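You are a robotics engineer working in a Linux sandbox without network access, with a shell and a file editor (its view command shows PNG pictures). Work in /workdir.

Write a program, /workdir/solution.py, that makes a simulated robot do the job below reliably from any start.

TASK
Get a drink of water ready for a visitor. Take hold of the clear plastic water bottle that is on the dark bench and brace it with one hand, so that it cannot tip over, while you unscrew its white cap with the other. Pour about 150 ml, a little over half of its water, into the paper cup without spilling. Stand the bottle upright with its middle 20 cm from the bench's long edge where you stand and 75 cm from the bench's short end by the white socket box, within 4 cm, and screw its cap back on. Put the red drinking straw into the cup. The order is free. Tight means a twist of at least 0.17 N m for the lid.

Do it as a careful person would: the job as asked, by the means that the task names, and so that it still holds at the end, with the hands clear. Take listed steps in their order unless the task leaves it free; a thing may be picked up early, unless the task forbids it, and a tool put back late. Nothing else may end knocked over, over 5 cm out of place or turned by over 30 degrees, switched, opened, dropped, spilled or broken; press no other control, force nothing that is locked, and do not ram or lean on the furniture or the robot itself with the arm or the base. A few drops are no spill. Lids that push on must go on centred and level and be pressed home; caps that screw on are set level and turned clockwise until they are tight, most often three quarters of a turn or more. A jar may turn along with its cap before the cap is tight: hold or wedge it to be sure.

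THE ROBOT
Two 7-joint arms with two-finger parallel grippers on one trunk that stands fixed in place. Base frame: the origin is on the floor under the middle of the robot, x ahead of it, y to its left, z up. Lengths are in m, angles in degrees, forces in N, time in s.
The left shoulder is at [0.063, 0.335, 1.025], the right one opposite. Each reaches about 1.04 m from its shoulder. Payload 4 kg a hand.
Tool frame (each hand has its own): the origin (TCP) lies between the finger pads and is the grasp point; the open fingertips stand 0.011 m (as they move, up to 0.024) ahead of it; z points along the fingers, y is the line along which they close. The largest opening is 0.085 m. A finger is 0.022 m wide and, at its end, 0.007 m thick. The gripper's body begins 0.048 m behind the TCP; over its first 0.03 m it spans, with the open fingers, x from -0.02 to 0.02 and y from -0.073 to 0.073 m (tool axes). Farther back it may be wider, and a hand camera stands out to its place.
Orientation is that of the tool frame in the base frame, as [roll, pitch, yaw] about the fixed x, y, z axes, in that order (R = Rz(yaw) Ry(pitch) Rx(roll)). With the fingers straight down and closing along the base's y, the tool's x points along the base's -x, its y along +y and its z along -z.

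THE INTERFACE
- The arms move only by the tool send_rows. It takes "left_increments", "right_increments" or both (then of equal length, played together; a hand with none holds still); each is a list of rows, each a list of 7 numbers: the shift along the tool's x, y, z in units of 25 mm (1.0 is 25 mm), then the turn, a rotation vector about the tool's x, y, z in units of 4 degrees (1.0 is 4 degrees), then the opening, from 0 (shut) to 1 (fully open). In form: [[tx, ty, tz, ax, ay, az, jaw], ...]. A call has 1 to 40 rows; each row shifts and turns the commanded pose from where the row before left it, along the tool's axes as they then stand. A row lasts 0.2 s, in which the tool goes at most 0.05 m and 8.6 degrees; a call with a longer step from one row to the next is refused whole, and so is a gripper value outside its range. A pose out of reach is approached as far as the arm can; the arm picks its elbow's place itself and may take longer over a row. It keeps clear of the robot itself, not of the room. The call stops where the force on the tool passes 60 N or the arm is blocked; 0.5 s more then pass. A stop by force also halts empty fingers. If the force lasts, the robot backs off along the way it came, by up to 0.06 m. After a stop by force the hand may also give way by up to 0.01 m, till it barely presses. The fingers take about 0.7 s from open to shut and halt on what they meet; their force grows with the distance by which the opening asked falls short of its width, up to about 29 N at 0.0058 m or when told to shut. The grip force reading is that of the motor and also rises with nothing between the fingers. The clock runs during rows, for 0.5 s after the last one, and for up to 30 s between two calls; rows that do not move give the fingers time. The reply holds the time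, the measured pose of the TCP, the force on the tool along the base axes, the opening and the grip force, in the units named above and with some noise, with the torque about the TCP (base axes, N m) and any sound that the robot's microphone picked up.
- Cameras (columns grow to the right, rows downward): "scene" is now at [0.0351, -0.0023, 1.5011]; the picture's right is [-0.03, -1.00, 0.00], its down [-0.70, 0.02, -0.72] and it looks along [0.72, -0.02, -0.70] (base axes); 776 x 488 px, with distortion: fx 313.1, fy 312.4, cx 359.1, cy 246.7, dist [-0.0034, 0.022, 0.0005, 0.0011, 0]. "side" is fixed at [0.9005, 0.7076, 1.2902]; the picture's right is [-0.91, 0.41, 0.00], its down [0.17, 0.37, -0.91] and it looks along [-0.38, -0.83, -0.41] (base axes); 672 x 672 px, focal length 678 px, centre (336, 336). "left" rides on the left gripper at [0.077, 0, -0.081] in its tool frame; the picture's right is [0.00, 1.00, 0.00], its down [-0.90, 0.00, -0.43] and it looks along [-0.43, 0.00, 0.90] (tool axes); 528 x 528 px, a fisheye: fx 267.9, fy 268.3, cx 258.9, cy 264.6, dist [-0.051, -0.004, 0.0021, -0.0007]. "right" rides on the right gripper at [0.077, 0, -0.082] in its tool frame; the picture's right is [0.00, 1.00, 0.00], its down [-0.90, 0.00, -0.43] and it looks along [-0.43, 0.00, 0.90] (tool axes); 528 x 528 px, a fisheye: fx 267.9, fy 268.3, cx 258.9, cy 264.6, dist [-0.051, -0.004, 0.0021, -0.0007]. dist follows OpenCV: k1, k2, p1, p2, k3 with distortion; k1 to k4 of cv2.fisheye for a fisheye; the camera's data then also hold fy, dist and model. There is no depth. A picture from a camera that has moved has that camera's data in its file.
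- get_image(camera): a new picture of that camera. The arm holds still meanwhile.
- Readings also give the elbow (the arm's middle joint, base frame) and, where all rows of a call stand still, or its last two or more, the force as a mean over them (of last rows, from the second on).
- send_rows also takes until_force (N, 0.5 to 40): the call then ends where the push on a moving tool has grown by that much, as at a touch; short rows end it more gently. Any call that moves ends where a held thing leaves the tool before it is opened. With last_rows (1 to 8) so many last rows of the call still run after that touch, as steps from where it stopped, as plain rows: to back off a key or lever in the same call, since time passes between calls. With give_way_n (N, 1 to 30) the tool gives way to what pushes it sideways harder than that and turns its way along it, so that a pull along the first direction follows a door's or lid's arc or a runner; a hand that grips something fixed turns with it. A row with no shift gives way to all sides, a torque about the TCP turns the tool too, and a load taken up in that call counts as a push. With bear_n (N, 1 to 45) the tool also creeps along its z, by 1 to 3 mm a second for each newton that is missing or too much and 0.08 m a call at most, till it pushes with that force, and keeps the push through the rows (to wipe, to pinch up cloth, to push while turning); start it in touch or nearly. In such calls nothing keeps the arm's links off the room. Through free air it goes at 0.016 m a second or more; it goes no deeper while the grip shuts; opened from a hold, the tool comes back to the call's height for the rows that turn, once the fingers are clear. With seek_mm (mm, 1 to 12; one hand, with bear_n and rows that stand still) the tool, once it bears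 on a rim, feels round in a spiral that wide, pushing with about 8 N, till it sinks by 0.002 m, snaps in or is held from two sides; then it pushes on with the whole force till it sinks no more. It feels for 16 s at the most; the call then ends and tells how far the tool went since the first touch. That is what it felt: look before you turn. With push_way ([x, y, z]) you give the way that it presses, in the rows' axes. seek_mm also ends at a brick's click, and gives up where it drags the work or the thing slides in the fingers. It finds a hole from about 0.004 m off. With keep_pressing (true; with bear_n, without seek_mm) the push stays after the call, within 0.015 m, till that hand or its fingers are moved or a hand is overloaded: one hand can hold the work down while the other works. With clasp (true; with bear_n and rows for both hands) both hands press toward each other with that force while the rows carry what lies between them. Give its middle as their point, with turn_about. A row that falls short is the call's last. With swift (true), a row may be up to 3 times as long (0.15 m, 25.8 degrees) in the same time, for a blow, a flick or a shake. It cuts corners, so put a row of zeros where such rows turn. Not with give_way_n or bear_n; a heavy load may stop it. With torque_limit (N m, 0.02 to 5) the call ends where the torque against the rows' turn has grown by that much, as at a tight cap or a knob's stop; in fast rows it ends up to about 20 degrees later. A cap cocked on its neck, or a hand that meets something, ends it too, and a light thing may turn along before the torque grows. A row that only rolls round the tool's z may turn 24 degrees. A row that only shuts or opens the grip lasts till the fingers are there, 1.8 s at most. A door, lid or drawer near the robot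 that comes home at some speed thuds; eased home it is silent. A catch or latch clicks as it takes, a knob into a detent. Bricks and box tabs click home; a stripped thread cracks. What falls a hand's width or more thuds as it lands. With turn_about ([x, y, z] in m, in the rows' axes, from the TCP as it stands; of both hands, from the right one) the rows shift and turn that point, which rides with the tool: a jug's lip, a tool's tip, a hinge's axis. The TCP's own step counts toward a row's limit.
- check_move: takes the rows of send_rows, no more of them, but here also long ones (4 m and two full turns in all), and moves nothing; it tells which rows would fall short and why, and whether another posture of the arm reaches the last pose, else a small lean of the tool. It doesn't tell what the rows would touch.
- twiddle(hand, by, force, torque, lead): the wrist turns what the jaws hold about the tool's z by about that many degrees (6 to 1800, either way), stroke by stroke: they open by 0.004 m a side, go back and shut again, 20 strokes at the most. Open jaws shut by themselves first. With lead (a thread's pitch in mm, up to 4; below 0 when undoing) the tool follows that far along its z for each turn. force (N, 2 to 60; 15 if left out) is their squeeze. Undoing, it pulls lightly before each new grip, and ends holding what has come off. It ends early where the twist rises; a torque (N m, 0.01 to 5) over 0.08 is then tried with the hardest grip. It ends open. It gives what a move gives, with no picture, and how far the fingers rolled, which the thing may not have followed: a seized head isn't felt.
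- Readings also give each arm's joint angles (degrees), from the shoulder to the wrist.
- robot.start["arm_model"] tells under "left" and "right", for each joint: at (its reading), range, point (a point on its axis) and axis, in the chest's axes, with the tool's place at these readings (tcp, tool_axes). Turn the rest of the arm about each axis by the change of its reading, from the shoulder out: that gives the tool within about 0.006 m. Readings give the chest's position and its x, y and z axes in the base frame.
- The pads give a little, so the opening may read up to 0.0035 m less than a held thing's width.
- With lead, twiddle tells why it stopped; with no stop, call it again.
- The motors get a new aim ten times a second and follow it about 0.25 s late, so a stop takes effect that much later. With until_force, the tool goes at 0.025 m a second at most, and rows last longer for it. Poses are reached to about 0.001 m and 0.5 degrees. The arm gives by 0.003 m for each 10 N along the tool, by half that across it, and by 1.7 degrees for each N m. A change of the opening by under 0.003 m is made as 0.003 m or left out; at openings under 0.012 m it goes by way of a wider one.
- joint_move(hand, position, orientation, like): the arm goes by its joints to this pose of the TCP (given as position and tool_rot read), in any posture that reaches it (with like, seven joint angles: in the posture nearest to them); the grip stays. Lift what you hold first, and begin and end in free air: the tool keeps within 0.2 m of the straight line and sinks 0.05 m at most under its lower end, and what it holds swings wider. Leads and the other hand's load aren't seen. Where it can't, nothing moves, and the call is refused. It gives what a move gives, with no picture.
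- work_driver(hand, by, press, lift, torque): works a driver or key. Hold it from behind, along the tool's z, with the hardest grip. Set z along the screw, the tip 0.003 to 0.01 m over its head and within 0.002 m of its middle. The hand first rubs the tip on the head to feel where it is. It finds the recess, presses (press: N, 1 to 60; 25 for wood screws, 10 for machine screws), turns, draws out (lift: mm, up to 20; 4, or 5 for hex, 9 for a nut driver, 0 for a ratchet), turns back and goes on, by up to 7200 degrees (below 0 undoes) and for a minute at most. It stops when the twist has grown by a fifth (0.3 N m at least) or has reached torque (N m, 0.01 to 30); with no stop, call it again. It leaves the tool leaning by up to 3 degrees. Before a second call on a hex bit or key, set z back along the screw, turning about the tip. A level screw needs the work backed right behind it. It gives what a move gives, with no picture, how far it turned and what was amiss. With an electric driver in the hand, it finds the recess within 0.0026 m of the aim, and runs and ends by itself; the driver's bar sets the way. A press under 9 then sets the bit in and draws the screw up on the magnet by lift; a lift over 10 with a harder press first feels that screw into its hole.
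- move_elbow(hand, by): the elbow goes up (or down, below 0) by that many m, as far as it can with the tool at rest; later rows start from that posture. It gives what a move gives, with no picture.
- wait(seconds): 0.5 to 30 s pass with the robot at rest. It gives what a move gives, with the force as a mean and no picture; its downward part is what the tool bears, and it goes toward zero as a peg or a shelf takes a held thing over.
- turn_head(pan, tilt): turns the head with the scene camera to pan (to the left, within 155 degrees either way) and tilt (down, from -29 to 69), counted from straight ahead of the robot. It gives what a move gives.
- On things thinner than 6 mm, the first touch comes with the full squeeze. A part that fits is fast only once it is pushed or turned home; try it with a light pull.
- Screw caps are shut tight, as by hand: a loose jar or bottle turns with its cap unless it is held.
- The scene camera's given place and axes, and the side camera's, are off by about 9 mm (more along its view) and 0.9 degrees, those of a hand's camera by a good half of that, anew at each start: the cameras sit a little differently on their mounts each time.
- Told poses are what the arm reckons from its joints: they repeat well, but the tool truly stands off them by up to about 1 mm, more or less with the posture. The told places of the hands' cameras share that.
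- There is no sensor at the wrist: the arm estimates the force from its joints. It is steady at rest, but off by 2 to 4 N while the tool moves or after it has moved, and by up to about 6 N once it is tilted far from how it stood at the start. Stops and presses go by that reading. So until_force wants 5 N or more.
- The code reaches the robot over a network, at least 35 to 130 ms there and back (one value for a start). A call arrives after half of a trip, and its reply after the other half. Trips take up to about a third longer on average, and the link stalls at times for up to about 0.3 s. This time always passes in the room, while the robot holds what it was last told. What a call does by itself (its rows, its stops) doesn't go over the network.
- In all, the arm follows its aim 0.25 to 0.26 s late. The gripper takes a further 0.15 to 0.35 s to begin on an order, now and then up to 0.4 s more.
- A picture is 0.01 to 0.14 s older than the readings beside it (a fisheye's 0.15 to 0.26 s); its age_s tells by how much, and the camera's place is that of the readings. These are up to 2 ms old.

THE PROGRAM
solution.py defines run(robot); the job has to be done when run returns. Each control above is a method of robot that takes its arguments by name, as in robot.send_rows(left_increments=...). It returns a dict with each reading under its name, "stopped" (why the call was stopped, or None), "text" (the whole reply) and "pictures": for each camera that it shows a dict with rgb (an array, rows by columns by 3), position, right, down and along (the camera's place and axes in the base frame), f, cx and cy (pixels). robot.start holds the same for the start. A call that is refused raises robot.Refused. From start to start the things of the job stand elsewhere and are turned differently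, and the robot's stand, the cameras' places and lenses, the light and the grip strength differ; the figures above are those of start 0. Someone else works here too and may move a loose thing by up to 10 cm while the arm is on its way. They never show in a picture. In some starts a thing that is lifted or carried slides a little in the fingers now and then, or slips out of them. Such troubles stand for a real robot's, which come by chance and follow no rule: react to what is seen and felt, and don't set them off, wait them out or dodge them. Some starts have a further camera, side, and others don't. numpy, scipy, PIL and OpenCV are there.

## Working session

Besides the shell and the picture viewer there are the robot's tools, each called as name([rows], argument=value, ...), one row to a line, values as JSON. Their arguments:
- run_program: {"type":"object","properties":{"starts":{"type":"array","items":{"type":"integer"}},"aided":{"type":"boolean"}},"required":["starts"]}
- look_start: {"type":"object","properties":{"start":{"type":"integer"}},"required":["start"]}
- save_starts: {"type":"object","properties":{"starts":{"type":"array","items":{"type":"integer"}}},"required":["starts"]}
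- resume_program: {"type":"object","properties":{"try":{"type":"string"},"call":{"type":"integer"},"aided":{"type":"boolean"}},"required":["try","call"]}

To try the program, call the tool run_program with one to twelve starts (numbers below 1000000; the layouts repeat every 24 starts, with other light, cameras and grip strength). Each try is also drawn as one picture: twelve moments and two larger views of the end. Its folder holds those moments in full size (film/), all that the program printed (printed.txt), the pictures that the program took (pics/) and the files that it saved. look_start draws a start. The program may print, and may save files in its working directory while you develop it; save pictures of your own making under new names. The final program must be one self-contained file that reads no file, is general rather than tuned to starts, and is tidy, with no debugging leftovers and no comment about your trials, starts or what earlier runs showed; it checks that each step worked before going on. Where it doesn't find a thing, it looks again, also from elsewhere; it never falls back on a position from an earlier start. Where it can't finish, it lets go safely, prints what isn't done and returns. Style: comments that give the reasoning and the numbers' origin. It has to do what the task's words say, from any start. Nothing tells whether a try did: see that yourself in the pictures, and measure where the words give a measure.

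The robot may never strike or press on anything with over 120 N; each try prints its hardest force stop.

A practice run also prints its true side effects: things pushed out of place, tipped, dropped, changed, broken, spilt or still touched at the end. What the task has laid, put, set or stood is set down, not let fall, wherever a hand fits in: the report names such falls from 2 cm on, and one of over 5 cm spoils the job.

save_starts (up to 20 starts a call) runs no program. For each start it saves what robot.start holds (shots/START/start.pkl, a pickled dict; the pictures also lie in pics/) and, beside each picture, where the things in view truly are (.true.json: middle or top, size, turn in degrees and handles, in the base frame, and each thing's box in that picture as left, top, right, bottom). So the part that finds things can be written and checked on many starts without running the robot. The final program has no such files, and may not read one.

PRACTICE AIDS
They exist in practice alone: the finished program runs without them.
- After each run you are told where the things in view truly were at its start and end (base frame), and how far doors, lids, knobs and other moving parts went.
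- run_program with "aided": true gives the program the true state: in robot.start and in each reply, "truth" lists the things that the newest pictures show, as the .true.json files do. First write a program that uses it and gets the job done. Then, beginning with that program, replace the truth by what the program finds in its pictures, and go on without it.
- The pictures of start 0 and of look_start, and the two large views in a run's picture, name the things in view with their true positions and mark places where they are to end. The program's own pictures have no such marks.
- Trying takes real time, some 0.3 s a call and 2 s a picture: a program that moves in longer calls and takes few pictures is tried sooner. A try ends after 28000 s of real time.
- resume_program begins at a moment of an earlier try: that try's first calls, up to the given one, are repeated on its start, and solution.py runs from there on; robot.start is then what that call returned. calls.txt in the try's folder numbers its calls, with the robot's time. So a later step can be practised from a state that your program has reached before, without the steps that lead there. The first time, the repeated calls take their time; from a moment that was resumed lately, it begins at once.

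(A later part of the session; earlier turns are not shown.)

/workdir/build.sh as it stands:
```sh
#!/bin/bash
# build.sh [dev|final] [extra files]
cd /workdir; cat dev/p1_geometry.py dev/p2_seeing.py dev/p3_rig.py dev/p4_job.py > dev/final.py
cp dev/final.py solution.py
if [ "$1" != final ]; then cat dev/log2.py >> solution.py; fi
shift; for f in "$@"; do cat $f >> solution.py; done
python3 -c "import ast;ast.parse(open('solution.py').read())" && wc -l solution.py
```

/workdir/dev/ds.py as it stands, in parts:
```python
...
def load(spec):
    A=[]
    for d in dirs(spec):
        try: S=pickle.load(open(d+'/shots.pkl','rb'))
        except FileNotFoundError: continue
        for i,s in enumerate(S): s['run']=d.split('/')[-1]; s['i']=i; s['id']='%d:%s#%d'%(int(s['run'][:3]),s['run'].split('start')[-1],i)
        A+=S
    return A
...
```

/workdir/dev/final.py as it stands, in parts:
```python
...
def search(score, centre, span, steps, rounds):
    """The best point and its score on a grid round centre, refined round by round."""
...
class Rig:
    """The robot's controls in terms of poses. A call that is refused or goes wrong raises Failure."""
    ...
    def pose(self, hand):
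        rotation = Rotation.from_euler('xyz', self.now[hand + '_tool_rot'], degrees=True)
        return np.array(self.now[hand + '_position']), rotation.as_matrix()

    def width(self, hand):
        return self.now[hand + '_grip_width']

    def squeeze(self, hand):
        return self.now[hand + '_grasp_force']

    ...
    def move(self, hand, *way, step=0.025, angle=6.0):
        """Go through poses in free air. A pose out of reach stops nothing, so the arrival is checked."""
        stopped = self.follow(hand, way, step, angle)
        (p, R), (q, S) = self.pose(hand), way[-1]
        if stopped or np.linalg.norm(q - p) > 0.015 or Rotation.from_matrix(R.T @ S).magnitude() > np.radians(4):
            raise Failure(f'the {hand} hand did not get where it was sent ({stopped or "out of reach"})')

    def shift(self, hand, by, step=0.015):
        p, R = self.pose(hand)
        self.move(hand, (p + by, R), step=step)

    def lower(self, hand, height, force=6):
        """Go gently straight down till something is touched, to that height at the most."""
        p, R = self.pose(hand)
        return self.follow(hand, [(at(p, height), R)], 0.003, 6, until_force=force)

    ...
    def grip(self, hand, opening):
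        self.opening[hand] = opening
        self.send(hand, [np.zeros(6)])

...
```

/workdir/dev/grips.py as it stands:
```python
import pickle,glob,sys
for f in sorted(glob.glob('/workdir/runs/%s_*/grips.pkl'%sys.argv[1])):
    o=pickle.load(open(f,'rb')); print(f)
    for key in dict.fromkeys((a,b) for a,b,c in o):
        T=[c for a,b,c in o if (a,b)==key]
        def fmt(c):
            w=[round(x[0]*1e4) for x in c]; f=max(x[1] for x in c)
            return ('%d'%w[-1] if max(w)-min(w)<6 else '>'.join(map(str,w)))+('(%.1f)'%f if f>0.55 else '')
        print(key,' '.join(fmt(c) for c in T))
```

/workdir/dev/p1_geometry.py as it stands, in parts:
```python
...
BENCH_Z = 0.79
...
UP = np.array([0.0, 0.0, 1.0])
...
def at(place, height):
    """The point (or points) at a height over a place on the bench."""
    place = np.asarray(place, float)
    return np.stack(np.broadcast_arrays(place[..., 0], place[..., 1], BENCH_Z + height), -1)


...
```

```bash
cd /workdir && cat dev/x_straw.py dev/grips.py | head -70; python3 - <<'E'
import glob,re
for f in sorted(glob.glob('runs/*/log.txt')+glob.glob('runs/*/printed.txt')):
    out=[]
    for l in open(f):
        m=re.search(r' w ([\d.]+) ([\d.]+)',l)
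        if m and 0.0005<float(m[1])<0.0052: out.append('%s/%s'%(m[1],m[2]))
    if out: print(f,out[:12])
E
```

```text
HOLD = 0.053
def true(name): return np.array(TRUTH[name]['centre'])
class Job:
    def __init__(self, robot):
        self.rig = Rig(robot)
    def look(self, cam, tag):
        TAG[0] = tag
        return self.rig.picture(cam)
    def posts(self, bottle=False):
        return [(self.cup, CUP_R, CUP_H)] + ([(self.bottle, BOTTLE_R, CAP_TOP)] if bottle else [])
    def upd(self):
        self.bottle, self.cup = true('water bottle')[:2], true('paper cup')[:2]
    def survey(self):
        r = self.rig
        r.swing('left', (np.array([0.52, 0.33, 1.2]), aim(-10, 45)))
        r.swing('right', (np.array([0.52, -0.22, 1.2]), aim(10, 45)))
        self.look('left', 'survey'); self.look('right', 'survey'); self.look('scene', 'survey')
        self.upd()
        top = TRUTH['demo bench']['top']
        self.edge, self.end = top[0] - 0.37, top[1] - 0.68
        self.station = np.array([self.edge + (0.036 if self.edge > 0.65 else 0.06), 0.36])
    def plan_grasp(self):
        radial = bearing(at(self.bottle, 0) - SHOULDER['right']); best = None
        for dip in (0, 15, 30):
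            for yaw in radial + np.arange(-50, 51, 5):
                grasp = (at(self.bottle, GRIP_H), aim(yaw))
                near = (grasp[0] - 0.1 * heading(yaw), aim(yaw, dip))
                high = (near[0] + 0.22 * UP - 0.04 * heading(yaw), aim(yaw, 0))
                way = fill_in([high, near, grasp], step=0.03, angle=10)
                room, sl = clearance(way, hand_balls(FULL_OPEN), self.posts()), slack('right', way)
                score = min(room, 0.035) + min(sl, 0.02) - 1e-4 * abs(yaw - radial) - 3e-4 * dip
                if room > 0.008 and sl > 0 and (best is None or score > best[0]): best = score, high, near, grasp, room, sl, yaw, dip
        note('grasp plan', best[4:]); return best[1:4]
    def take_bottle(self):
        r = self.rig
        high, near, grasp = self.plan_grasp()
        r.swing('right', high, -1); self.look('right', 'high'); self.upd()
        high, near, grasp = self.plan_grasp()
        r.move('right', high, ((high[0] + near[0]) / 2, aim(bearing(grasp[1][:, 2]), 0))); self.look('right', 'mid'); self.upd()
        high, near, grasp = self.plan_grasp()
        r.move('right', near); self.look('right', 'near'); self.upd()
        high, near, grasp = self.plan_grasp()
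        r.move('right', near, grasp, step=0.015); self.look('right', 'around')
        r.grip('right', HOLD); self.look('right', 'held')
    def carry(self, goal, yaw):
        r = self.rig; p, R = r.pose('right')
        balls = np.vstack([hand_balls(0.057), bottle_balls()])
        for lift in (0.035, 0.06, 0.08, 0.11, 0.14):
            way = [(at(p, GRIP_H + lift), R), (at(goal, GRIP_H + lift), aim(yaw))]
            if clearance(fill_in(way), balls, self.posts()) > 0.012: break
        note('carry lift', lift)
        if way[0][0][2] - p[2] > 0.005:
            r.move('right', way[0], step=0.01); self.look('right', 'lifted')
        r.move('right', way[1], step=0.02); r.raise_elbow('right')
        if lift > 0.035: r.move('right', (at(goal, GRIP_H + 0.035), aim(yaw)), step=0.015)
        self.look('right', 'carried')
    def set_down(self):
        r = self.rig; p, R = r.pose('right')
        r.move('right', (at(p, GRIP_H - 0.004), R), step=0.004, until_force=6)
        self.look('right', 'down')
        r.grip('right', FULL_OPEN); self.look('right', 'released'); self.upd()
    def regrip(self):
        r = self.rig; p, R = r.pose('right')
        r.move('right', (at(self.bottle, GRIP_H), aim(bearing(R[:, 2]))), step=0.01)
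        r.grip('right', HOLD); self.look('right', 'regripped'); self.upd()
    def sight(self, tag):
        r = self.rig
        for yaw in (-90, 90):
            r.move('left', (at(self.bottle, CAP_TOP + 0.035) - 0.035 * heading(yaw), aim(yaw * 0.99, 90)), angle=8)
            self.look('left', tag)
runs/008_start1/printed.txt ['0.0048/6.3', '0.0048/5.7', '0.0048/5.0']
runs/009_start5/printed.txt ['0.0025/37.0', '0.0029/37.0', '0.0025/36.4', '0.0029/37.1', '0.0029/37.1']
runs/009_start6/printed.txt ['0.0024/21.9', '0.0024/21.8', '0.0024/21.0', '0.0024/21.6', '0.0024/21.4']
runs/009_start7/printed.txt ['0.0029/34.4', '0.0029/34.5', '0.0029/34.9', '0.0029/34.7', '0.0029/34.5', '0.0029/34.7']
runs/010_start4/log.txt ['0.0051/4.9', '0.0033/19.8', '0.0033/19.8', '0.0033/19.8', '0.0051/0.1', '0.0051/0.0', '0.0051/0.1']
runs/010_start5/log.txt ['0.0051/4.4', '0.0051/4.5', '0.0051/4.5', '0.0051/5.1', '0.0051/5.1', '0.0051/4.7']
runs/011_start4/log.txt ['0.0045/0.0', '0.0045/0.0', '0.0045/0.1', '0.0051/0.0', '0.0051/0.0', '0.0051/0.0', '0.0045/0.1', '0.0045/0.1', '0.0045/0.1', '0.0048/0.0', '0.0048/0.1', '0.0048/0.0']
runs/011_start7/log.txt ['0.0023/22.6', '0.0047/0.0', '0.0047/0.2', '0.0031/8.2', '0.0047/0.1', '0.0044/0.0', '0.0044/0.1', '0.0044/0.0', '0.0047/0.0', '0.0047/0.0', '0.0047/0.1', '0.0047/0.1']
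runs/012_start6/log.txt ['0.0032/3.2', '0.0032/13.5', '0.0024/22.9', '0.0028/22.8', '0.0024/22.8', '0.0028/6.8', '0.0028/6.4', '0.0043/0.3', '0.0024/13.7', '0.0028/5.7']
runs/012_start7/log.txt ['0.0023/16.7', '0.0023/16.4']
runs/016_start23/log.txt ['0.0051/3.5']
runs/017_start60/log.txt ['0.0029/19.3', '0.0023/18.4', '0.0023/18.5', '0.0023/18.5', '0.0023/18.1', '0.0023/18.9']
runs/031_start48/log.txt ['0.0048/0.2', '0.0048/0.0']
runs/032_start48/log.txt ['0.0048/1.2']
runs/043_start200/log.txt ['0.0024/27.7', '0.0024/27.7', '0.0024/27.7', '0.0024/27.2', '0.0024/27.2', '0.0024/27.8']
```

```bash
cd /workdir && for r in 010_start4 011_start7 012_start6 012_start7 017_start60; do echo == $r; grep -E ' w 0\.0[012]' runs/$r/log.txt | grep -v 'w 0.02[6-9]' | sed 's/\[.* w / w /' | cut -c1-70 | head -40 | tr '\n' ';'; echo; done; grep -n -B3 -A12 '0.0059\|0\.005[0-9]' runs/017_start60/solution.py | grep -n -i -A14 'thin tube' | head -40; sed -n '/class Job/,$p' runs/012_start6/solution.py | tail -50
```

```text
== 010_start4
   24.4 send_ro l  w 0.0243 0.0 ;   27.1 send_ro l  w 0.0243 0.2 ;   28.9 send_ro l  w 0.0249 0.0 ;   31.1 send_ro l  w 0.0243 0.0 stopped in row 6 (left hand): the forc;   32.5 send_ro l  w 0.0072 0.1 ;   35.2 send_ro l  w 0.0072 0.0 ;   36.3 send_ro l  w 0.0072 0.0 ;   37.3 send_ro l  w 0.0201 0.1 ;   38.1 send_ro l  w 0.0201 0.1 ;   39.6 send_ro l  w 0.0201 0.1 stopped in row 4 (left hand): the forc;   40.8 send_ro l  w 0.0063 0.6 ;   43.4 send_ro l  w 0.0063 0.3 ;   44.5 send_ro l  w 0.0063 0.2 ;   45.8 send_ro l  w 0.0204 0.1 ;   46.7 send_ro l  w 0.0204 0.1 ;   48.1 send_ro l  w 0.0204 0.1 stopped in row 4 (left hand): the forc;   49.3 send_ro l  w 0.0069 0.0 ;   51.9 send_ro l  w 0.0069 0.0 ;   53.0 send_ro l  w 0.0069 0.0 ;   54.2 send_ro l  w 0.0195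 0.0 ;   55.0 send_ro l  w 0.0195 0.0 ;   56.4 send_ro l  w 0.0195 0.0 stopped in row 4 (left hand): the forc;   58.3 send_ro l  w 0.0051 4.9 ;   60.9 send_ro l  w 0.0063 0.7 ;   62.0 send_ro l  w 0.0063 0.3 ;   63.2 send_ro l  w 0.0204 0.0 ;   64.0 send_ro l  w 0.0204 0.1 ;   65.5 send_ro l  w 0.0204 0.0 stopped in row 4 (left hand): the forc;   66.7 send_ro l  w 0.0063 0.0 ;   69.3 send_ro l  w 0.0069 0.0 ;   70.4 send_ro l  w 0.0063 0.0 ;   71.6 send_ro l  w 0.0195 0.1 ;   72.4 send_ro l  w 0.0195 0.1 ;   73.9 send_ro l  w 0.0195 0.2 stopped in row 4 (left hand): the forc;   75.1 send_ro l  w 0.006 2.3 ;   77.7 send_ro l  w 0.006 1.9 ;   78.8 send_ro l  w 0.006 1.5 ;   80.0 send_ro l  w 0.0201 0.2 ;   80.8 send_ro l  w 0.0201 0.0 ;   82.3 send_ro l  w 0.0195 0.0 stopped in row 4 (left hand): the forc;
== 011_start7
   24.7 send_ro l  w 0.0244 0.0 ;   27.4 send_ro l  w 0.0247 0.1 ;   29.2 send_ro l  w 0.0244 0.0 ;   31.5 send_ro l  w 0.0244 0.2 stopped in row 7 (left hand): the forc;   32.9 send_ro l  w 0.0073 0.1 ;   36.0 send_ro l  w 0.0073 0.1 ;   36.8 send_ro l  w 0.0073 0.1 ;   38.0 send_ro l  w 0.0133 0.0 ;   39.8 send_ro l  w 0.0065 0.0 ;   42.8 send_ro l  w 0.0065 0.3 ;   43.6 send_ro l  w 0.0065 0.2 ;   44.9 send_ro l  w 0.0125 0.1 ;   46.6 send_ro l  w 0.0065 0.3 ;   49.7 send_ro l  w 0.0065 0.2 ;   50.5 send_ro l  w 0.0065 0.2 ;   51.5 send_ro l  w 0.0125 0.1 ;   53.2 send_ro l  w 0.0068 0.1 ;   56.3 send_ro l  w 0.0065 0.1 ;   57.1 send_ro l  w 0.0065 0.1 ;   58.3 send_ro l  w 0.0125 0.0 ;   59.5 send_ro l  w 0.0073 0.1 ;   62.6 send_ro l  w 0.0073 0.1 ;   63.4 send_ro l  w 0.0073 0.1 ;   64.8 send_ro l  w 0.0133 0.0 ;   66.1 send_ro l  w 0.0052 4.7 ;   69.1 send_ro l  w 0.0065 0.6 ;   69.9 send_ro l  w 0.0065 0.5 ;   71.2 send_ro l  w 0.0133 0.1 ;   72.4 send_ro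 l  w 0.0065 0.1 ;   75.4 send_ro l  w 0.0068 0.7 ;   76.3 send_ro l  w 0.0068 0.1 ;   77.5 send_ro l  w 0.0127 0.1 ;   78.8 send_ro l  w 0.006 2.2 ;   81.9 send_ro l  w 0.006 1.8 ;   82.7 send_ro l  w 0.006 1.8 ;   84.0 send_ro l  w 0.0127 0.0 ;   85.5 send_ro l  w 0.0065 1.1 ;   88.5 send_ro l  w 0.0065 1.0 ;   89.4 send_ro l  w 0.0065 0.9 ;   90.6 send_ro l  w 0.0133 0.1 ;
== 012_start6
   24.8 send_ro l  w 0.0252 0.0 ;   27.6 send_ro l  w 0.0252 0.1 ;   29.3 send_ro l  w 0.0252 0.1 ;   31.6 send_ro l  w 0.0252 0.1 stopped in row 7 (left hand): the forc;   32.7 send_ro l  w 0.0064 0.2 ;   33.7 send_ro l  w 0.0064 0.2 ;   34.9 send_ro l  w 0.0125 0.0 ;   35.9 send_ro l  w 0.0069 0.3 ;   36.9 send_ro l  w 0.0069 0.2 ;   38.1 send_ro l  w 0.0127 0.0 ;   39.8 send_ro l  w 0.006 1.5 ;   40.8 send_ro l  w 0.006 1.6 ;   41.9 send_ro l  w 0.0127 0.1 ;   43.1 send_ro l  w 0.0064 1.6 ;   44.1 send_ro l  w 0.0064 1.4 ;   45.3 send_ro l  w 0.0132 0.1 ;   46.8 send_ro l  w 0.0064 0.0 ;   47.8 send_ro l  w 0.0064 0.0 ;   49.0 send_ro l  w 0.0125 0.0 ;   49.9 send_ro l  w 0.0069 0.0 ;   50.9 send_ro l  w 0.0069 0.3 ;   51.9 send_ro l  w 0.0127 0.0 ;   53.4 send_ro l  w 0.0064 0.1 ;   54.4 send_ro l  w 0.0064 0.1 ;   55.4 send_ro l  w 0.0132 0.1 ;   57.1 send_ro l  w 0.008 0.0 ;   58.0 send_ro l  w 0.008 0.2 ;   59.2 send_ro l  w 0.0127 0.0 ;   60.2 send_ro l  w 0.0076 0.3 ;   61.2 send_ro l  w 0.0076 0.5 ;   62.4 send_ro l  w 0.0125 0.1 ;   64.1 send_ro l  w 0.008 0.0 ;   65.1 send_ro l  w 0.008 0.1 ;   66.0 send_ro l  w 0.0127 0.0 ;   67.5 send_ro l  w 0.0076 0.1 ;   68.5 send_ro l  w 0.0076 0.1 ;   69.5 send_ro l  w 0.0125 0.0 ;   70.5 send_ro l  w 0.0071 1.0 ;   71.5 send_ro l  w 0.0071 0.1 ;   72.7 send_ro l  w 0.0127 0.1 ;
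== 012_start7
   24.7 send_ro l  w 0.0244 0.1 ;   27.4 send_ro l  w 0.0244 0.1 ;   29.2 send_ro l  w 0.0244 0.1 ;   31.4 send_ro l  w 0.0247 0.2 stopped in row 6 (left hand): the forc;   32.8 send_ro l  w 0.0073 0.1 ;   33.9 send_ro l  w 0.0073 0.0 ;   35.1 send_ro l  w 0.0133 0.0 ;   36.3 send_ro l  w 0.0065 0.3 ;   37.3 send_ro l  w 0.0065 0.2 ;   38.6 send_ro l  w 0.0127 0.7 ;   39.6 send_ro l  w 0.0073 0.3 ;   40.6 send_ro l  w 0.0073 0.1 ;   41.8 send_ro l  w 0.0133 0.1 ;   43.1 send_ro l  w 0.0068 0.1 ;   44.1 send_ro l  w 0.0068 0.1 ;   45.3 send_ro l  w 0.0127 0.1 ;   46.3 send_ro l  w 0.0075 0.2 ;   47.4 send_ro l  w 0.0075 0.0 ;   48.6 send_ro l  w 0.0127 0.2 ;   50.3 send_ro l  w 0.0068 0.2 ;   51.3 send_ro l  w 0.0068 0.0 ;   52.7 send_ro l  w 0.0127 0.2 ;   54.0 send_ro l  w 0.0073 0.1 ;   55.0 send_ro l  w 0.0073 0.1 ;   56.2 send_ro l  w 0.0133 0.0 ;   57.3 send_ro l  w 0.0068 0.0 ;   58.3 send_ro l  w 0.0068 0.1 ;   59.5 send_ro l  w 0.0127 0.0 ;   61.2 send_ro l  w 0.0065 0.0 ;   62.3 send_ro l  w 0.0065 0.0 ;   63.5 send_ro l  w 0.0125 0.2 ;   64.7 send_ro l  w 0.0073 0.0 ;   65.7 send_ro l  w 0.0073 0.1 ;   67.0 send_ro l  w 0.0133 0.1 ;   68.0 send_ro l  w 0.0065 1.0 ;   69.0 send_ro l  w 0.0065 0.7 ;   70.2 send_ro l  w 0.0133 0.1 ;   71.5 send_ro l  w 0.0068 0.1 ;   72.6 send_ro l  w 0.0068 0.4 ;   73.8 send_ro l  w 0.0127 0.0 ;
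== 017_start60
159 305.6 send_ l pick_straw  w 0.0252 0.0 ;162 310.1 send_ l pick_straw  w 0.0252 0.0 ;165 313.0 send_ l pick_straw  w 0.0252 0.0 ;166 315.2 send_ l pick_straw  w 0.0252 0.0 stopped in row 7 (left hand;167 316.0 send_ l pick_straw  w 0.0252 0.1 ;168 317.6 send_ l pick_straw  w 0.0068 0.0 ;169 318.9 send_ l pick_straw  w 0.0137 0.0 ;170 319.9 send_ l pick_straw  w 0.006 0.9 ;171 321.1 send_ l pick_straw  w 0.014 0.1 ;172 322.3 send_ l pick_straw  w 0.0029 19.3 ;173 323.7 send_ l pick_straw  w 0.0023 18.4 ;174 326.7 send_ l pick_straw  w 0.0023 18.5 ;175 332.4 send_ l insert_straw  w 0.0023 18.5 ;178 334.5 send_ l insert_straw  w 0.0023 18.1 ;179 337.1 send_ l insert_straw  w 0.0023 18.9 ;
        reply = r.call('twiddle', hand='left', by=720, force=20, torque=0.3, lead=3); note(reply['stopped'])
        r.opening['left'] = 0.05
        self.look('right', 'tight'); self.look('left', 'tight')
        p, R = r.pose('left')
        r.move('left', (at(p, CAP_TOP + 0.035), R), step=0.01)
        r.move('left', (np.array([0.6, 0.45, 1.1]), aim(0, 80)))
    def straw(self):
        r = self.rig; best = None
        mid = true('drinking straw'); d = heading(TRUTH['drinking straw']['yaw'] + 90)
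        for hand, sign, lean, tilt in itertools.product(SHOULDER, (1, -1), (15, 25), (0, 6, -6, 12, -12)):
            e = sign * d
            R = turn(e, tilt) @ aim(bearing(-e), 90 + lean)
            along = R.T @ e
            grip = at(mid - (0.165 - STRAW_L / 2) * e, STRAW_R)
            corner = np.array([0.011, 0, 0.0235])
            p = at(grip, 0) - R @ corner
            way = fill_in([(p + 0.07 * UP - 0.04 * heading(0), R), (p, R)], step=0.03)
            room, sl = clearance(way, hand_balls(0.025), self.posts(True)), slack(hand, way)
            if room < 0.008 or sl < 0: continue
            tip = R.T @ (grip + 0.165 * e - p)
            radial = bearing(at(self.cup, 0) - SHOULDER[hand])
            for yaw, slant in itertools.product(radial + np.array([0, -15, 15]), (-20, -10, 0, 10, 20, 25)):
                R2 = aim(yaw, lean - slant)
                p2 = at(self.cup, 0.014) + 0.0008 * slant * heading(yaw) - R2 @ tip
                p1 = p2 - 0.125 * (R2 @ along)
                way2 = fill_in([(p1, R2), (p2, R2)], step=0.04)
                room2, sl2 = clearance(way2, hand_balls(0.025), self.posts(True)), slack(hand, way2)
                score = min(room, room2, 0.025) + min(sl, 0.02) + min(sl2, 0.02) - 4e-4 * abs(tilt) - 2e-4 * lean - 1e-4 * abs(slant) - 1e-4 * abs(yaw - radial)
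                if room2 > 0.005 and sl2 > 0 and (best is None or score > best[0]):
                    best = score, hand, (p, R), (p1, R2), (p2, R2), (hand, sign, lean, tilt, yaw, slant, room, room2, sl, sl2)
        _, hand, pick, over, inside, info = best; note('straw plan', info)
        r.opening[hand] = 0.025
        high = (pick[0] + 0.3 * UP - 0.12 * heading(0), pick[1])
        r.swing(hand, high); r.grip(hand, 0.025); self.look(hand, 'strawhigh')
        r.move(hand, (pick[0] + 0.07 * UP - 0.04 * heading(0), pick[1])); self.look(hand, 'strawnear')
        r.move(hand, (pick[0] + 0.012 * UP, pick[1]), step=0.015); self.look(hand, 'strawat')
        r.move(hand, (pick[0] - 0.006 * UP, pick[1]), step=0.003, until_force=6)

        out = []
        def series(w):
            t = r.now['t']; r.grip(hand, w); a = [(r.width(hand), r.squeeze(hand), r.now['t'] - t)]
            r.send(hand, [np.zeros(6)] * 2); a.append((r.width(hand), r.squeeze(hand), 0))
            return a
        for w, n in ((0.0073, 70), (0.0070, 50)):
            for k in range(n):
                out.append(('straw', w, series(w))); r.grip(hand, 0.013)
        pickle.dump(out, open('grips.pkl', 'wb'))
def run(robot):
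    job = Job(robot)
    job.survey(); job.straw()
```

```bash
cd /workdir && ls runs/*/grips.pkl; python3 - <<'E'
import glob,pickle,collections,numpy as np
for f in sorted(glob.glob('runs/*/grips.pkl')):
    D=pickle.load(open(f,'rb')); print(f,len(D))
    G=collections.defaultdict(list)
    for k,w,a in D: G[k,w].append(a)
    for key,v in G.items():
        print('  ',key,len(v),' '.join('%.1f/%.0f'%(a[0][0]*1000,a[0][1]) for a in v)[:900])
E
```

```text
runs/011_start4/grips.pkl
runs/011_start7/grips.pkl
runs/012_start4/grips.pkl
runs/012_start6/grips.pkl
runs/012_start7/grips.pkl
runs/013_start6/grips.pkl
runs/013_start7/grips.pkl
runs/011_start4/grips.pkl 80
   ('straw', 0.0068) 24 6.9/0 10.8/0 6.0/0 6.0/0 6.3/0 6.9/0 5.7/0 7.5/0 7.2/0 6.9/0 7.5/0 7.5/0 6.9/0 6.0/0 6.0/0 6.3/0 6.9/0 7.5/0 7.2/0 6.3/0 6.9/0 7.5/0 7.2/0 6.0/0
   ('straw', 0.0063) 24 6.3/0 6.9/0 5.7/0 5.7/0 6.0/0 6.0/0 6.0/0 6.0/0 6.3/0 6.9/0 5.7/1 6.0/0 6.0/0 6.0/0 6.0/0 6.3/0 6.9/0 5.7/0 6.0/0 6.0/0 6.0/0 6.0/0 6.3/0 6.9/0
   ('air', 0.0068) 16 7.5/0 7.2/0 6.9/0 7.2/0 6.9/0 7.5/0 7.5/0 7.2/0 6.0/0 6.3/0 6.9/0 7.5/0 7.2/0 6.3/0 7.2/0 6.3/0
   ('air', 0.005) 16 4.5/0 5.1/0 4.5/0 4.8/0 3.9/0 3.9/0 3.9/0 4.5/0 4.8/0 5.7/0 5.7/0 4.8/0 6.0/0 3.9/0 3.9/0 3.9/0
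runs/011_start7/grips.pkl 80
   ('straw', 0.0068) 24 7.3/0 6.5/0 6.5/0 6.8/0 7.3/0 5.2/5 6.5/0 6.0/2 6.5/1 6.5/0 5.7/2 6.5/2 6.5/0 6.8/0 6.5/1 6.5/0 6.8/0 6.5/0 6.5/0 7.3/0 6.5/0 7.3/0 6.5/0 6.8/0
   ('straw', 0.0063) 24 6.5/1 6.5/1 2.3/23 6.8/0 5.7/1 5.2/0 6.8/0 6.8/0 6.0/0 6.0/0 6.0/0 5.7/0 6.0/0 5.7/0 5.7/0 8.8/2 6.0/0 6.0/0 5.7/0 5.2/0 6.8/0 5.2/0 3.1/8 6.0/0
   ('air', 0.0068) 16 6.5/0 6.8/0 7.5/0 7.3/0 6.5/0 6.5/0 7.3/0 6.5/0 7.3/0 6.0/0 6.5/0 6.8/0 6.0/0 6.0/0 7.5/0 7.5/0
   ('air', 0.005) 16 5.2/0 4.4/0 4.7/0 5.2/0 4.7/0 5.7/0 4.7/0 3.9/0 4.4/0 4.4/0 5.2/0 4.4/0 4.7/0 6.0/0 5.7/0 5.7/0
runs/012_start4/grips.pkl 120
   ('straw', 0.0073) 70 7.5/0 7.2/0 8.1/0 7.5/0 8.1/0 8.1/0 8.1/0 8.1/0 8.1/0 6.3/0 7.2/0 6.3/0 6.3/0 6.3/0 7.2/0 6.9/0 8.1/0 8.1/0 7.5/0 6.9/0 8.1/0 6.0/0 8.1/1 8.1/0 6.3/0 6.9/0 8.1/0 8.1/0 6.3/0 7.2/0 7.2/0 7.5/0 8.1/1 8.4/1 6.3/0 6.9/0 7.5/0 7.2/0 7.5/0 7.2/0 6.3/0 7.2/1 8.4/1 6.9/0 7.5/1 7.2/0 6.3/0 6.9/0 7.5/0 8.1/0 8.1/0 8.1/0 8.1/0 7.5/0 7.5/0 7.2/0 6.9/0 8.1/0 8.1/0 8.1/0 8.1/0 7.5/0 7.5/0 7.2/0 6.3/0 6.9/0 7.5/0 7.5/0 6.9/0 8.1/0
   ('straw', 0.007) 50 6.0/0 6.0/0 6.3/0 6.3/0 7.2/0 6.3/0 7.2/0 6.3/0 6.3/0 7.2/0 6.3/0 7.2/0 6.0/0 6.3/0 6.9/0 8.1/0 8.1/0 7.5/0 7.5/0 7.2/0 6.3/0 7.2/0 6.3/0 7.2/0 6.9/0 7.5/0 7.2/0 6.0/0 6.3/0 6.9/0 7.5/0 7.5/0 7.5/0 6.9/0 8.1/0 8.1/0 8.1/0 8.1/0 7.5/0 7.5/0 7.2/0 6.0/0 6.3/0 6.9/0 7.5/0 7.5/0 7.2/0 6.0/0 6.3/0 6.9/0
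runs/012_start6/grips.pkl 120
   ('straw', 0.0073) 70 6.4/0 6.9/0 6.0/2 6.4/2 6.4/0 6.9/0 6.4/0 8.0/0 7.6/0 8.0/0 7.6/0 7.1/1 6.0/0 8.0/1 8.0/0 7.6/0 6.9/0 6.4/0 6.4/0 8.0/0 7.6/0 6.4/0 6.9/0 7.1/0 8.0/0 6.0/0 8.0/0 6.9/0 7.6/0 7.1/0 8.0/0 7.6/0 6.4/0 6.9/1 6.4/0 6.9/0 7.1/0 6.4/0 8.0/0 6.9/0 8.0/0 8.0/0 7.1/0 8.0/0 7.6/0 6.9/0 7.6/0 6.9/0 7.1/0 8.0/0 8.0/0 7.1/0 6.4/0 7.1/0 6.9/0 6.0/1 8.0/0 7.6/0 7.1/0 8.0/0 7.6/0 7.1/0 7.6/0 7.6/0 6.9/1 8.0/0 7.6/1 6.4/0 6.0/0 7.6/0
   ('straw', 0.007) 50 6.4/0 6.9/1 6.9/0 6.0/0 3.2/3 7.1/0 8.0/0 6.4/0 6.4/0 6.4/0 6.9/1 7.6/0 7.1/0 7.6/0 6.9/0 6.0/0 8.0/0 7.1/0 6.4/0 8.0/0 5.6/0 6.4/0 5.6/0 7.1/0 7.6/0 6.9/0 7.1/0 6.0/0 3.2/14 2.4/23 6.4/0 11.6/0 2.8/23 2.8/7 7.6/0 7.1/0 6.0/0 2.8/6 4.3/0 12.0/0 6.9/0 6.9/0 7.1/0 5.6/0 2.4/14 7.6/0 6.9/0 7.1/0 6.4/0 2.8/6
runs/012_start7/grips.pkl 120
   ('straw', 0.0073) 70 7.3/0 6.5/0 7.3/0 6.8/0 7.5/0 6.8/0 7.3/0 6.8/0 6.5/0 7.3/0 6.5/1 6.8/0 8.1/0 6.8/0 6.8/0 6.8/0 6.8/1 8.1/1 6.8/0 6.8/0 7.5/0 8.1/0 6.8/0 6.0/1 7.3/0 7.3/0 7.3/0 8.1/0 6.8/0 6.5/1 6.5/0 7.3/0 6.5/1 7.3/0 6.8/0 6.8/0 6.8/0 7.5/0 6.8/0 6.5/0 6.0/1 6.5/1 6.5/0 6.8/0 6.5/1 6.8/0 6.8/0 7.3/0 6.8/0 6.8/0 7.3/0 6.8/0 6.8/0 7.5/0 7.3/0 6.5/1 7.3/0 2.3/17 6.8/1 6.8/0 7.3/0 6.5/0 6.8/0 6.8/0 6.8/0 6.8/0 7.3/0 7.3/0 7.3/0 8.1/0
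   ('straw', 0.007) 50 6.5/0 7.3/0 6.0/0 6.0/0 6.5/0 6.5/0 5.7/0 6.8/0 6.8/0 7.3/0 7.3/0 6.5/0 7.5/0 6.5/0 7.5/0 7.3/1 6.5/0 6.5/0 7.3/0 6.5/0 7.3/0 6.5/0 6.8/0 8.1/0 6.0/0 6.8/0 7.5/0 6.8/0 7.5/0 6.8/0 6.5/0 7.3/0 6.5/0 6.8/0 7.5/0 7.3/0 6.5/0 7.5/0 6.5/0 7.3/0 6.0/0 6.0/0 6.0/0 6.5/0 7.5/0 6.5/0 6.8/0 7.3/0 6.5/0 6.8/0
runs/013_start6/grips.pkl 90
   ('straw', 0.0068) 40 6.9/0 7.1/0 6.9/0 7.6/0 6.9/0 6.4/1 6.4/0 7.1/0 6.4/0 7.1/0 6.4/0 7.1/0 6.4/0 7.1/0 6.4/0 7.1/0 6.4/0 7.1/0 6.4/0 7.1/0 6.4/0 7.1/0 6.4/0 7.1/0 6.4/0 7.1/0 6.4/0 7.1/0 6.4/0 7.1/0 6.4/1 6.9/0 6.4/0 6.4/0 7.1/0 6.4/0 7.1/0 6.4/0 7.1/0 6.4/0
   ('straw', 0.0062) 30 7.1/0 6.4/1 7.1/0 6.4/0 7.1/0 6.4/1 7.1/0 6.4/1 7.1/0 6.4/1 7.1/0 6.4/1 7.1/0 6.4/1 7.1/0 6.4/1 6.9/0 6.4/0 6.4/0 6.0/2 6.4/1 6.4/0 6.0/2 6.4/0 6.4/0 6.0/2 6.4/1 6.4/1 6.0/2 6.4/1
   ('straw', 0.0056) 20 6.4/0 6.0/2 6.4/1 6.4/0 6.0/1 6.4/1 6.4/0 6.0/1 6.4/1 6.4/0 6.0/2 6.4/1 6.4/0 6.0/2 6.4/1 6.4/0 6.0/2 6.4/1 6.4/0 6.0/2
runs/013_start7/grips.pkl 90
   ('straw', 0.0068) 40 7.3/0 6.8/0 7.3/0 6.8/0 7.5/0 7.5/0 7.3/0 6.5/0 7.3/0 6.5/0 7.3/0 6.5/0 6.8/0 6.5/0 6.5/0 7.3/0 6.5/0 7.3/0 6.5/1 6.8/0 6.5/1 6.5/1 7.3/0 6.5/1 6.8/0 6.0/0 6.5/1 6.5/0 7.3/0 6.8/0 7.3/0 6.8/0 7.5/0 7.3/0 6.5/0 7.3/0 6.5/0 7.3/0 6.8/0 7.3/0
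   ('straw', 0.0062) 30 6.8/0 6.0/2 6.5/1 6.5/1 7.3/0 6.5/0 6.8/0 6.0/2 6.5/0 6.5/0 7.3/0 6.5/0 6.8/0 5.7/2 6.0/0 6.5/1 7.3/0 6.5/1 6.8/0 5.7/2 6.5/1 6.5/0 7.3/0 6.5/1 6.8/0 5.7/2 6.5/1 6.5/0 7.3/0 6.5/1
   ('straw', 0.0056) 20 5.2/3 6.0/1 6.5/0 5.7/3 6.5/0 6.5/0 5.7/3 6.5/1 6.5/1 5.7/3 6.5/1 6.5/1 5.7/3 6.5/1 6.5/1 5.7/3 6.5/1 6.5/1 5.7/3 6.5/0
```

```bash
cd /workdir && cat > dev/x_stick.py <<'E'

def _run(robot):
    rig=Rig(robot); rig.opening['left']=0.025
    p0,R=rig.pose('left')
    rig.shift('left',(0,0,0.02)); rig.shift('left',(-0.04,0,0)); 
    def z(): return (rig.pose('left')[0][2]-BENCH_Z)*1000
    def touch():
        p,_=rig.pose('left'); rig.move('left',(at(p,0.036),R),step=0.01); rig.lower('left',0.02); return z()
    for w in (0.025,0.014,0.006):
        rig.shift('left',(0,0,0.005)); rig.grip('left',w)
        print('touch at',w,[round(touch(),1) for k in range(4)])
    rig.shift('left',(0,0,0.005))
    for rise in (0.0005,0.001,0.0015,0.0022):
        out=[]
        for k in range(5):
            rig.shift('left',(0,0,0.004)); rig.grip('left',0.025)
            z0=touch(); rig.shift('left',rise*UP); z1=z(); ws=[]
            for j in range(8):
                rig.grip('left',0.008); ws.append('%.1f'%(rig.width('left')*1000)); z2=z(); rig.grip('left',0.025)
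            print('rise',rise,'z %.1f %.1f %.1f'%(z0,z1,z2),' '.join(ws))
E
./build.sh dev dev/x_stick.py
```

```text
1396 solution.py
```

resume_program(try="043_start200", call=229, aided=true)

```text
start 200: the program ran to its end; ended at 925 s after 453 calls; force stops 0; side effects: none; picture: runs/044_start200/film.png
truly, at the start (base frame, m): water bottle middle [0.637, 0.039, 0.89], turned 71.0 degrees; paper cup middle [0.693, -0.074, 0.846], turned 175.0 degrees; demo bench top [0.99, 0.09, 0.79], turned -90.0 degrees; drinking straw middle [0.71, 0.137, 0.793], turned 0.0 degrees; lid middle [0.637, 0.039, 0.988], turned 71.0 degrees
truly, at the end (base frame, m): water bottle middle [0.82, 0.153, 0.89], turned 107.0 degrees; paper cup middle [0.693, -0.074, 0.846], turned 175.0 degrees; demo bench top [0.99, 0.09, 0.79], turned -90.0 degrees; drinking straw middle [0.71, 0.137, 0.793], turned 0.0 degrees; lid middle [0.82, 0.153, 0.989], turned 19.0 degrees; flag desk stand middle [0.925, 0.21, 0.806], turned -90.0 degrees; pin block middle [0.93, 0.08, 0.803], turned -90.0 degrees; flag desk stand middle [0.93, 0.3, 0.806], turned -90.0 degrees; locating pin middle [0.948, 0.107, 0.845], turned -90.0 degrees; locating pin middle [0.948, 0.089, 0.845], turned -90.0 degrees; locating pin middle [0.948, 0.071, 0.845], turned -90.0 degrees; locating pin middle [0.948, 0.053, 0.845], turned -90.0 degrees; hex key middle [0.92, -0.03, 0.792], turned -10.0 degrees; kitchen scale tare button middle [1.044, 0.045, 0.809], slid to -0.0 (shut 0.0, open 0.002); bolt middle [1.065, 0.315, 0.803], turned 0.0 degrees; parts bin middle [1.065, 0.3, 0.822], turned -90.0 degrees
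truly, parts that move: kitchen scale tare button slides from 0 (shut) to 2 (open) mm: -0 at the start, -0 to -0 on the way, -0 at the end
touch at 0.025 [np.float64(26.8), np.float64(26.6), np.float64(26.8), np.float64(26.7)]
touch at 0.014 [np.float64(26.8), np.float64(26.9), np.float64(26.8), np.float64(27.0)]
touch at 0.006 [np.float64(26.8), np.float64(26.9), np.float64(26.8), np.float64(26.9)]
rise 0.0005 z 26.6 26.6 26.9 8.4 8.9 7.6 7.2 8.4 7.2 7.9 8.4
rise 0.0005 z 26.6 26.6 27.0 8.9 7.6 7.6 6.7 7.9 7.9 8.4 8.9
rise 0.0005 z 26.5 26.5 26.9 7.6 7.2 8.4 8.9 7.2 8.9 7.6 7.2
rise 0.0005 z 26.7 26.7 26.9 8.9 7.6 8.9 7.9 7.9 7.9 7.9 7.9
rise 0.0005 z 26.7 26.6 26.9 7.9 7.6 7.6 7.2 8.4 8.9 7.9 7.9
rise 0.001 z 26.6 27.5 27.6 7.6 7.6 7.2 7.9 8.4 6.7 7.9 7.9
rise 0.001 z 26.4 27.4 27.3 8.4 8.9 7.6 7.2 8.9 7.6 7.2 8.4
rise 0.001 z 26.4 27.4 27.5 8.4 7.2 8.4 8.9 7.6 7.2 8.9 7.2
rise 0.001 z 26.4 27.5 27.6 8.9 7.6 7.2 7.9 8.4 8.9 7.9 7.9
rise 0.001 z 26.4 27.7 27.7 7.9 8.4 8.9 7.6 7.2 8.9 7.2 8.9
rise 0.0015 z 29.5 30.6 31.3 7.6 7.2 8.4 7.2 8.4 7.2 8.4 8.9
rise 0.0015 z 26.5 27.9 27.9 7.9 7.6 7.6 7.2 7.9 8.4 8.4 7.2
rise 0.0015 z 26.7 27.5 27.5 8.9 7.2 8.9 7.6 7.6 6.7 7.9 8.4
rise 0.0015 z 30.0 31.1 31.1 8.4 7.2 8.4 8.9 7.6 7.2 8.9 7.2
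rise 0.0015 z 26.5 27.5 27.5 8.9 7.6 7.2 8.9 7.6 7.2 8.9 7.6
rise 0.0022 z 26.5 28.9 29.0 7.2 7.9 8.4 7.2 7.9 8.4 6.7 7.9
rise 0.0022 z 26.6 28.9 28.9 7.9 8.4 8.4 7.2 8.4 8.9 7.6 7.2
rise 0.0022 z 26.7 29.0 29.1 7.9 8.4 8.9 7.6 7.6 7.2 8.9 7.6
rise 0.0022 z 26.5 29.0 29.0 7.2 8.4 8.9 7.6 7.6 7.2 7.9 8.4
rise 0.0022 z 26.5 28.6 28.6 8.9 7.6 6.7 7.9 7.9 8.4 8.9 7.6
```

```bash
cd /workdir && cat > dev/x_stick.py <<'E'

def _run(robot):
    rig=Rig(robot); rig.opening['left']=0.025
    def z(): return (rig.pose('left')[0][2]-BENCH_Z)*1000
    for rise in (0,-0.001,-0.001,0.003):
        if rise: rig.shift('left',rise*UP)
        ws=[]; z1=z()
        for j in range(50):
            rig.grip('left',0.0059); ws.append('%.1f/%.0f'%(rig.width('left')*1000,rig.squeeze('left'))); z2=z(); rig.grip('left',0.025)
        print('rise',rise,'z %.1f %.1f'%(z1,z2),'F',rig.now['left_contact_force'],' '.join(ws))
E
./build.sh dev dev/x_stick.py
```

```text
1386 solution.py
```

resume_program(try="043_start200", call=231, aided=true)

```text
start 200: the program ran to its end; ended at 897 s after 403 calls; force stops 0; side effects: straw broken; picture: runs/045_start200/film.png
truly, at the start (base frame, m): water bottle middle [0.637, 0.039, 0.89], turned 71.0 degrees; paper cup middle [0.693, -0.074, 0.846], turned 175.0 degrees; demo bench top [0.99, 0.09, 0.79], turned -90.0 degrees; drinking straw middle [0.71, 0.137, 0.793], turned 0.0 degrees; lid middle [0.637, 0.039, 0.988], turned 71.0 degrees
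truly, at the end (base frame, m): water bottle middle [0.82, 0.153, 0.89], turned 107.0 degrees; paper cup middle [0.693, -0.074, 0.846], turned 175.0 degrees; demo bench top [0.99, 0.09, 0.79], turned -90.0 degrees; drinking straw middle [0.713, 0.138, 0.791], turned -174.0 degrees; lid middle [0.82, 0.153, 0.989], turned 19.0 degrees; flag desk stand middle [0.925, 0.21, 0.806], turned -90.0 degrees; pin block middle [0.93, 0.08, 0.803], turned -90.0 degrees; flag desk stand middle [0.93, 0.3, 0.806], turned -90.0 degrees; locating pin middle [0.948, 0.107, 0.845], turned -90.0 degrees; locating pin middle [0.948, 0.089, 0.845], turned -90.0 degrees; locating pin middle [0.948, 0.071, 0.845], turned -90.0 degrees; locating pin middle [0.948, 0.053, 0.845], turned -90.0 degrees; hex key middle [0.92, -0.03, 0.792], turned -10.0 degrees; kitchen scale tare button middle [1.044, 0.045, 0.809], slid to -0.0 (shut 0.0, open 0.002); bolt middle [1.065, 0.315, 0.803], turned 0.0 degrees; parts bin middle [1.065, 0.3, 0.822], turned -90.0 degrees
truly, parts that move: kitchen scale tare button slides from 0 (shut) to 2 (open) mm: -0 at the start, -0 to -0 on the way, -0 at the end
rise 0 z 27.6 27.8 F [-0.3, 1.9, 1.6] 2.4/28 6.0/0 6.0/0 6.0/0 6.0/0 6.0/0 6.5/0 6.7/0 5.3/0 6.7/0 5.3/0 4.8/0 6.0/0 5.6/0 5.6/0 5.3/0 6.7/0 5.6/0 5.3/0 6.5/0 6.7/0 5.6/0 4.8/0 6.0/0 6.0/0 6.0/0 6.5/0 6.7/0 5.6/0 5.3/0 6.5/0 4.8/0 6.0/0 6.5/0 6.5/0 5.3/0 6.5/0 5.3/0 6.5/0 6.7/0 5.6/0 4.8/0 6.0/0 6.0/0 6.5/0 4.8/0 5.6/0 5.6/0 5.3/0 6.5/0
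rise -0.001 z 26.6 26.9 F [-1.6, -0.6, 0.3] 4.8/0 5.6/0 5.6/0 5.3/0 6.5/0 6.7/0 5.6/0 5.3/0 6.5/0 5.3/0 6.5/0 4.8/0 6.0/0 6.0/0 6.0/0 6.0/0 6.5/0 6.5/0 5.3/0 6.5/0 5.3/0 6.5/0 6.7/0 5.6/0 5.3/0 6.5/0 4.8/0 6.0/0 5.6/0 5.6/0 5.3/0 6.7/0 5.3/0 4.8/0 5.6/0 5.6/0 5.6/0 4.8/0 6.0/0 6.0/0 6.0/0 6.5/0 4.8/0 5.6/0 5.6/0 5.3/0 6.5/0 4.8/0 5.6/0 5.6/0
rise -0.001 z 26.6 26.9 F [-1.0, 2.7, -3.1] 5.3/0 6.5/0 6.7/0 4.8/0 6.0/1 6.5/1 6.5/0 6.7/0 5.3/0 6.7/1 5.6/0 5.3/0 6.0/0 6.5/0 6.5/0 5.3/1 6.0/0 6.0/0 5.6/0 5.6/0 3.2/25 6.5/0 5.3/0 6.5/0 4.8/0 6.0/0 6.0/0 6.5/0 6.7/0 5.6/0 4.8/0 6.0/0 6.5/0 6.7/0 5.3/0 6.7/0 5.6/0 4.8/0 6.0/0 6.5/0 6.5/0 5.3/0 6.5/0 6.7/0 5.6/0 5.3/0 6.5/0 5.3/0 6.0/0 6.5/0
rise 0.003 z 29.1 29.1 F [-0.7, 2.0, -3.5] 6.7/0 5.3/0 6.7/0 5.6/0 5.3/0 6.0/0 6.5/0 4.8/0 5.6/0 5.6/0 5.3/0 6.7/0 5.6/0 5.3/0 6.7/0 5.6/0 5.3/0 6.5/0 5.3/0 6.5/0 4.8/0 5.6/0 5.6/0 5.6/0 4.8/0 6.0/0 6.0/0 6.5/0 6.7/0 5.6/0 5.3/0 6.5/0 6.7/0 5.3/0 6.7/0 5.6/0 4.8/0 6.0/0 6.0/0 6.5/0 5.3/0 6.0/0 6.5/0 4.8/0 5.6/0 5.6/0 5.3/0 6.5/0 6.5/0 5.3/0
```

```bash
cd /workdir && cat > dev/x_stick.py <<'E'

def _run(robot):
    rig=Rig(robot); rig.opening['left']=0.025
    def z(): return (rig.pose('left')[0][2]-BENCH_Z)*1000
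    rig.shift('left',0.0*UP)
    ws=[]; z1=z()
    for j in range(25):
        rig.grip('left',0.0059); ws.append('%.1f/%.0f'%(rig.width('left')*1000,rig.squeeze('left'))); z2=z(); rig.grip('left',0.025)
    print('z %.1f %.1f'%(z1,z2),' '.join(ws))
E
./build.sh dev dev/x_stick.py
```

```text
1385 solution.py
```

resume_program(try="043_start200", call=231, aided=true)

```text
start 200: the program ran to its end; ended at 455 s after 51 calls; force stops 0; side effects: none; picture: runs/046_start200/film.png
truly, at the start (base frame, m): water bottle middle [0.637, 0.039, 0.89], turned 71.0 degrees; paper cup middle [0.693, -0.074, 0.846], turned 175.0 degrees; demo bench top [0.99, 0.09, 0.79], turned -90.0 degrees; drinking straw middle [0.71, 0.137, 0.793], turned 0.0 degrees; lid middle [0.637, 0.039, 0.988], turned 71.0 degrees
truly, at the end (base frame, m): water bottle middle [0.82, 0.153, 0.89], turned 107.0 degrees; paper cup middle [0.693, -0.074, 0.846], turned 175.0 degrees; demo bench top [0.99, 0.09, 0.79], turned -90.0 degrees; drinking straw middle [0.71, 0.138, 0.793], turned 1.0 degrees; lid middle [0.82, 0.153, 0.989], turned 19.0 degrees; flag desk stand middle [0.925, 0.21, 0.806], turned -90.0 degrees; flag desk stand middle [0.93, 0.3, 0.806], turned -90.0 degrees; pin block middle [0.93, 0.08, 0.803], turned -90.0 degrees; locating pin middle [0.948, 0.107, 0.845], turned -90.0 degrees; locating pin middle [0.948, 0.089, 0.845], turned -90.0 degrees; locating pin middle [0.948, 0.071, 0.845], turned -90.0 degrees; locating pin middle [0.948, 0.053, 0.845], turned -90.0 degrees; hex key middle [0.92, -0.03, 0.792], turned -10.0 degrees; kitchen scale tare button middle [1.044, 0.045, 0.809], slid to -0.0 (shut 0.0, open 0.002);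 bolt middle [1.065, 0.315, 0.803], turned 0.0 degrees; parts bin middle [1.065, 0.3, 0.822], turned -90.0 degrees
truly, parts that move: kitchen scale tare button slides from 0 (shut) to 2 (open) mm: -0 at the start, -0 to -0 on the way, -0 at the end
z 27.8 27.8 6.5/0 6.7/0 6.0/0 6.5/1 6.5/0 5.6/2 6.5/1 6.5/1 5.6/2 6.5/1 6.5/1 5.6/2 6.5/0 6.5/1 5.6/2 6.5/1 6.7/1 5.6/2 6.5/1 6.7/0 5.6/2 6.5/1 6.7/1 5.6/2 6.5/1
```

```bash
cd /workdir && cat > dev/x_stick.py <<'E'

RISE,N=0.0015,300
def _run(robot):
    rig=Rig(robot); rig.opening['left']=0.025
    p0,R=rig.pose('left')
    def z(): return (rig.pose('left')[0][2]-BENCH_Z)*1000
    D=[]
    for k in range(N):
        rig.move('left',(at(p0+np.random.uniform(-0.001,0.001,3),0.0375),R),step=0.01)
        rig.lower('left',0.02); z0=z(); rig.shift('left',RISE*UP); z1=z()
        rig.grip('left',0.0059); D.append((z0,z1,z(),rig.width('left')*1000,rig.squeeze('left')))
        rig.grip('left',0.025)
    D=np.array(D); np.save('cycles.npy',D)
    print('odd:',[(k,*D[k].round(1).tolist()) for k in range(N) if not 4.4<D[k,3]<7.3 or D[k,4]>5])
    print('early stops',(D[:,0]>27.6).sum(),'z after rise',np.percentile(D[:,1],[0,5,50,95]).round(1))
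E
./build.sh dev dev/x_stick.py
```

```text
1391 solution.py
```

resume_program(try="043_start200", call=229, aided=true)

```text
start 200: the program ran to its end; ended at 2186 s after 1500 calls; force stops 0; side effects: none; picture: runs/047_start200/film.png
truly, at the start (base frame, m): water bottle middle [0.637, 0.039, 0.89], turned 71.0 degrees; paper cup middle [0.693, -0.074, 0.846], turned 175.0 degrees; demo bench top [0.99, 0.09, 0.79], turned -90.0 degrees; drinking straw middle [0.71, 0.137, 0.793], turned 0.0 degrees; lid middle [0.637, 0.039, 0.988], turned 71.0 degrees
truly, at the end (base frame, m): water bottle middle [0.82, 0.153, 0.89], turned 107.0 degrees; paper cup middle [0.693, -0.074, 0.846], turned 175.0 degrees; demo bench top [0.99, 0.09, 0.79], turned -90.0 degrees; drinking straw middle [0.708, 0.137, 0.793], turned 1.0 degrees; lid middle [0.82, 0.153, 0.989], turned 19.0 degrees; flag desk stand middle [0.925, 0.21, 0.806], turned -90.0 degrees; flag desk stand middle [0.93, 0.3, 0.806], turned -90.0 degrees; pin block middle [0.93, 0.08, 0.803], turned -90.0 degrees; locating pin middle [0.948, 0.107, 0.845], turned -90.0 degrees; locating pin middle [0.948, 0.089, 0.845], turned -90.0 degrees; locating pin middle [0.948, 0.071, 0.845], turned -90.0 degrees; locating pin middle [0.948, 0.053, 0.845], turned -90.0 degrees; hex key middle [0.92, -0.03, 0.792], turned -10.0 degrees; kitchen scale tare button middle [1.044, 0.045, 0.809], slid to -0.0 (shut 0.0, open 0.002); bolt middle [1.065, 0.315, 0.803], turned 0.0 degrees; parts bin middle [1.065, 0.3, 0.822], turned -90.0 degrees
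truly, parts that move: kitchen scale tare button slides from 0 (shut) to 2 (open) mm: -0 at the start, -0 to -0 on the way, -0 at the end
odd: []
early stops 8 z after rise [26.4 27.4 27.7 28.3]
```

```bash
cd /workdir && cat > dev/x_stick.py <<'E'

ASK=0.0125
def _run(robot):
    rig=Rig(robot)
    rig.grip('left',ASK); print(ASK,rig.width('left'),rig.squeeze('left'),rig.now['t'],rig.now['left_position'])
E
./build.sh dev dev/x_stick.py
```

```text
1381 solution.py
```

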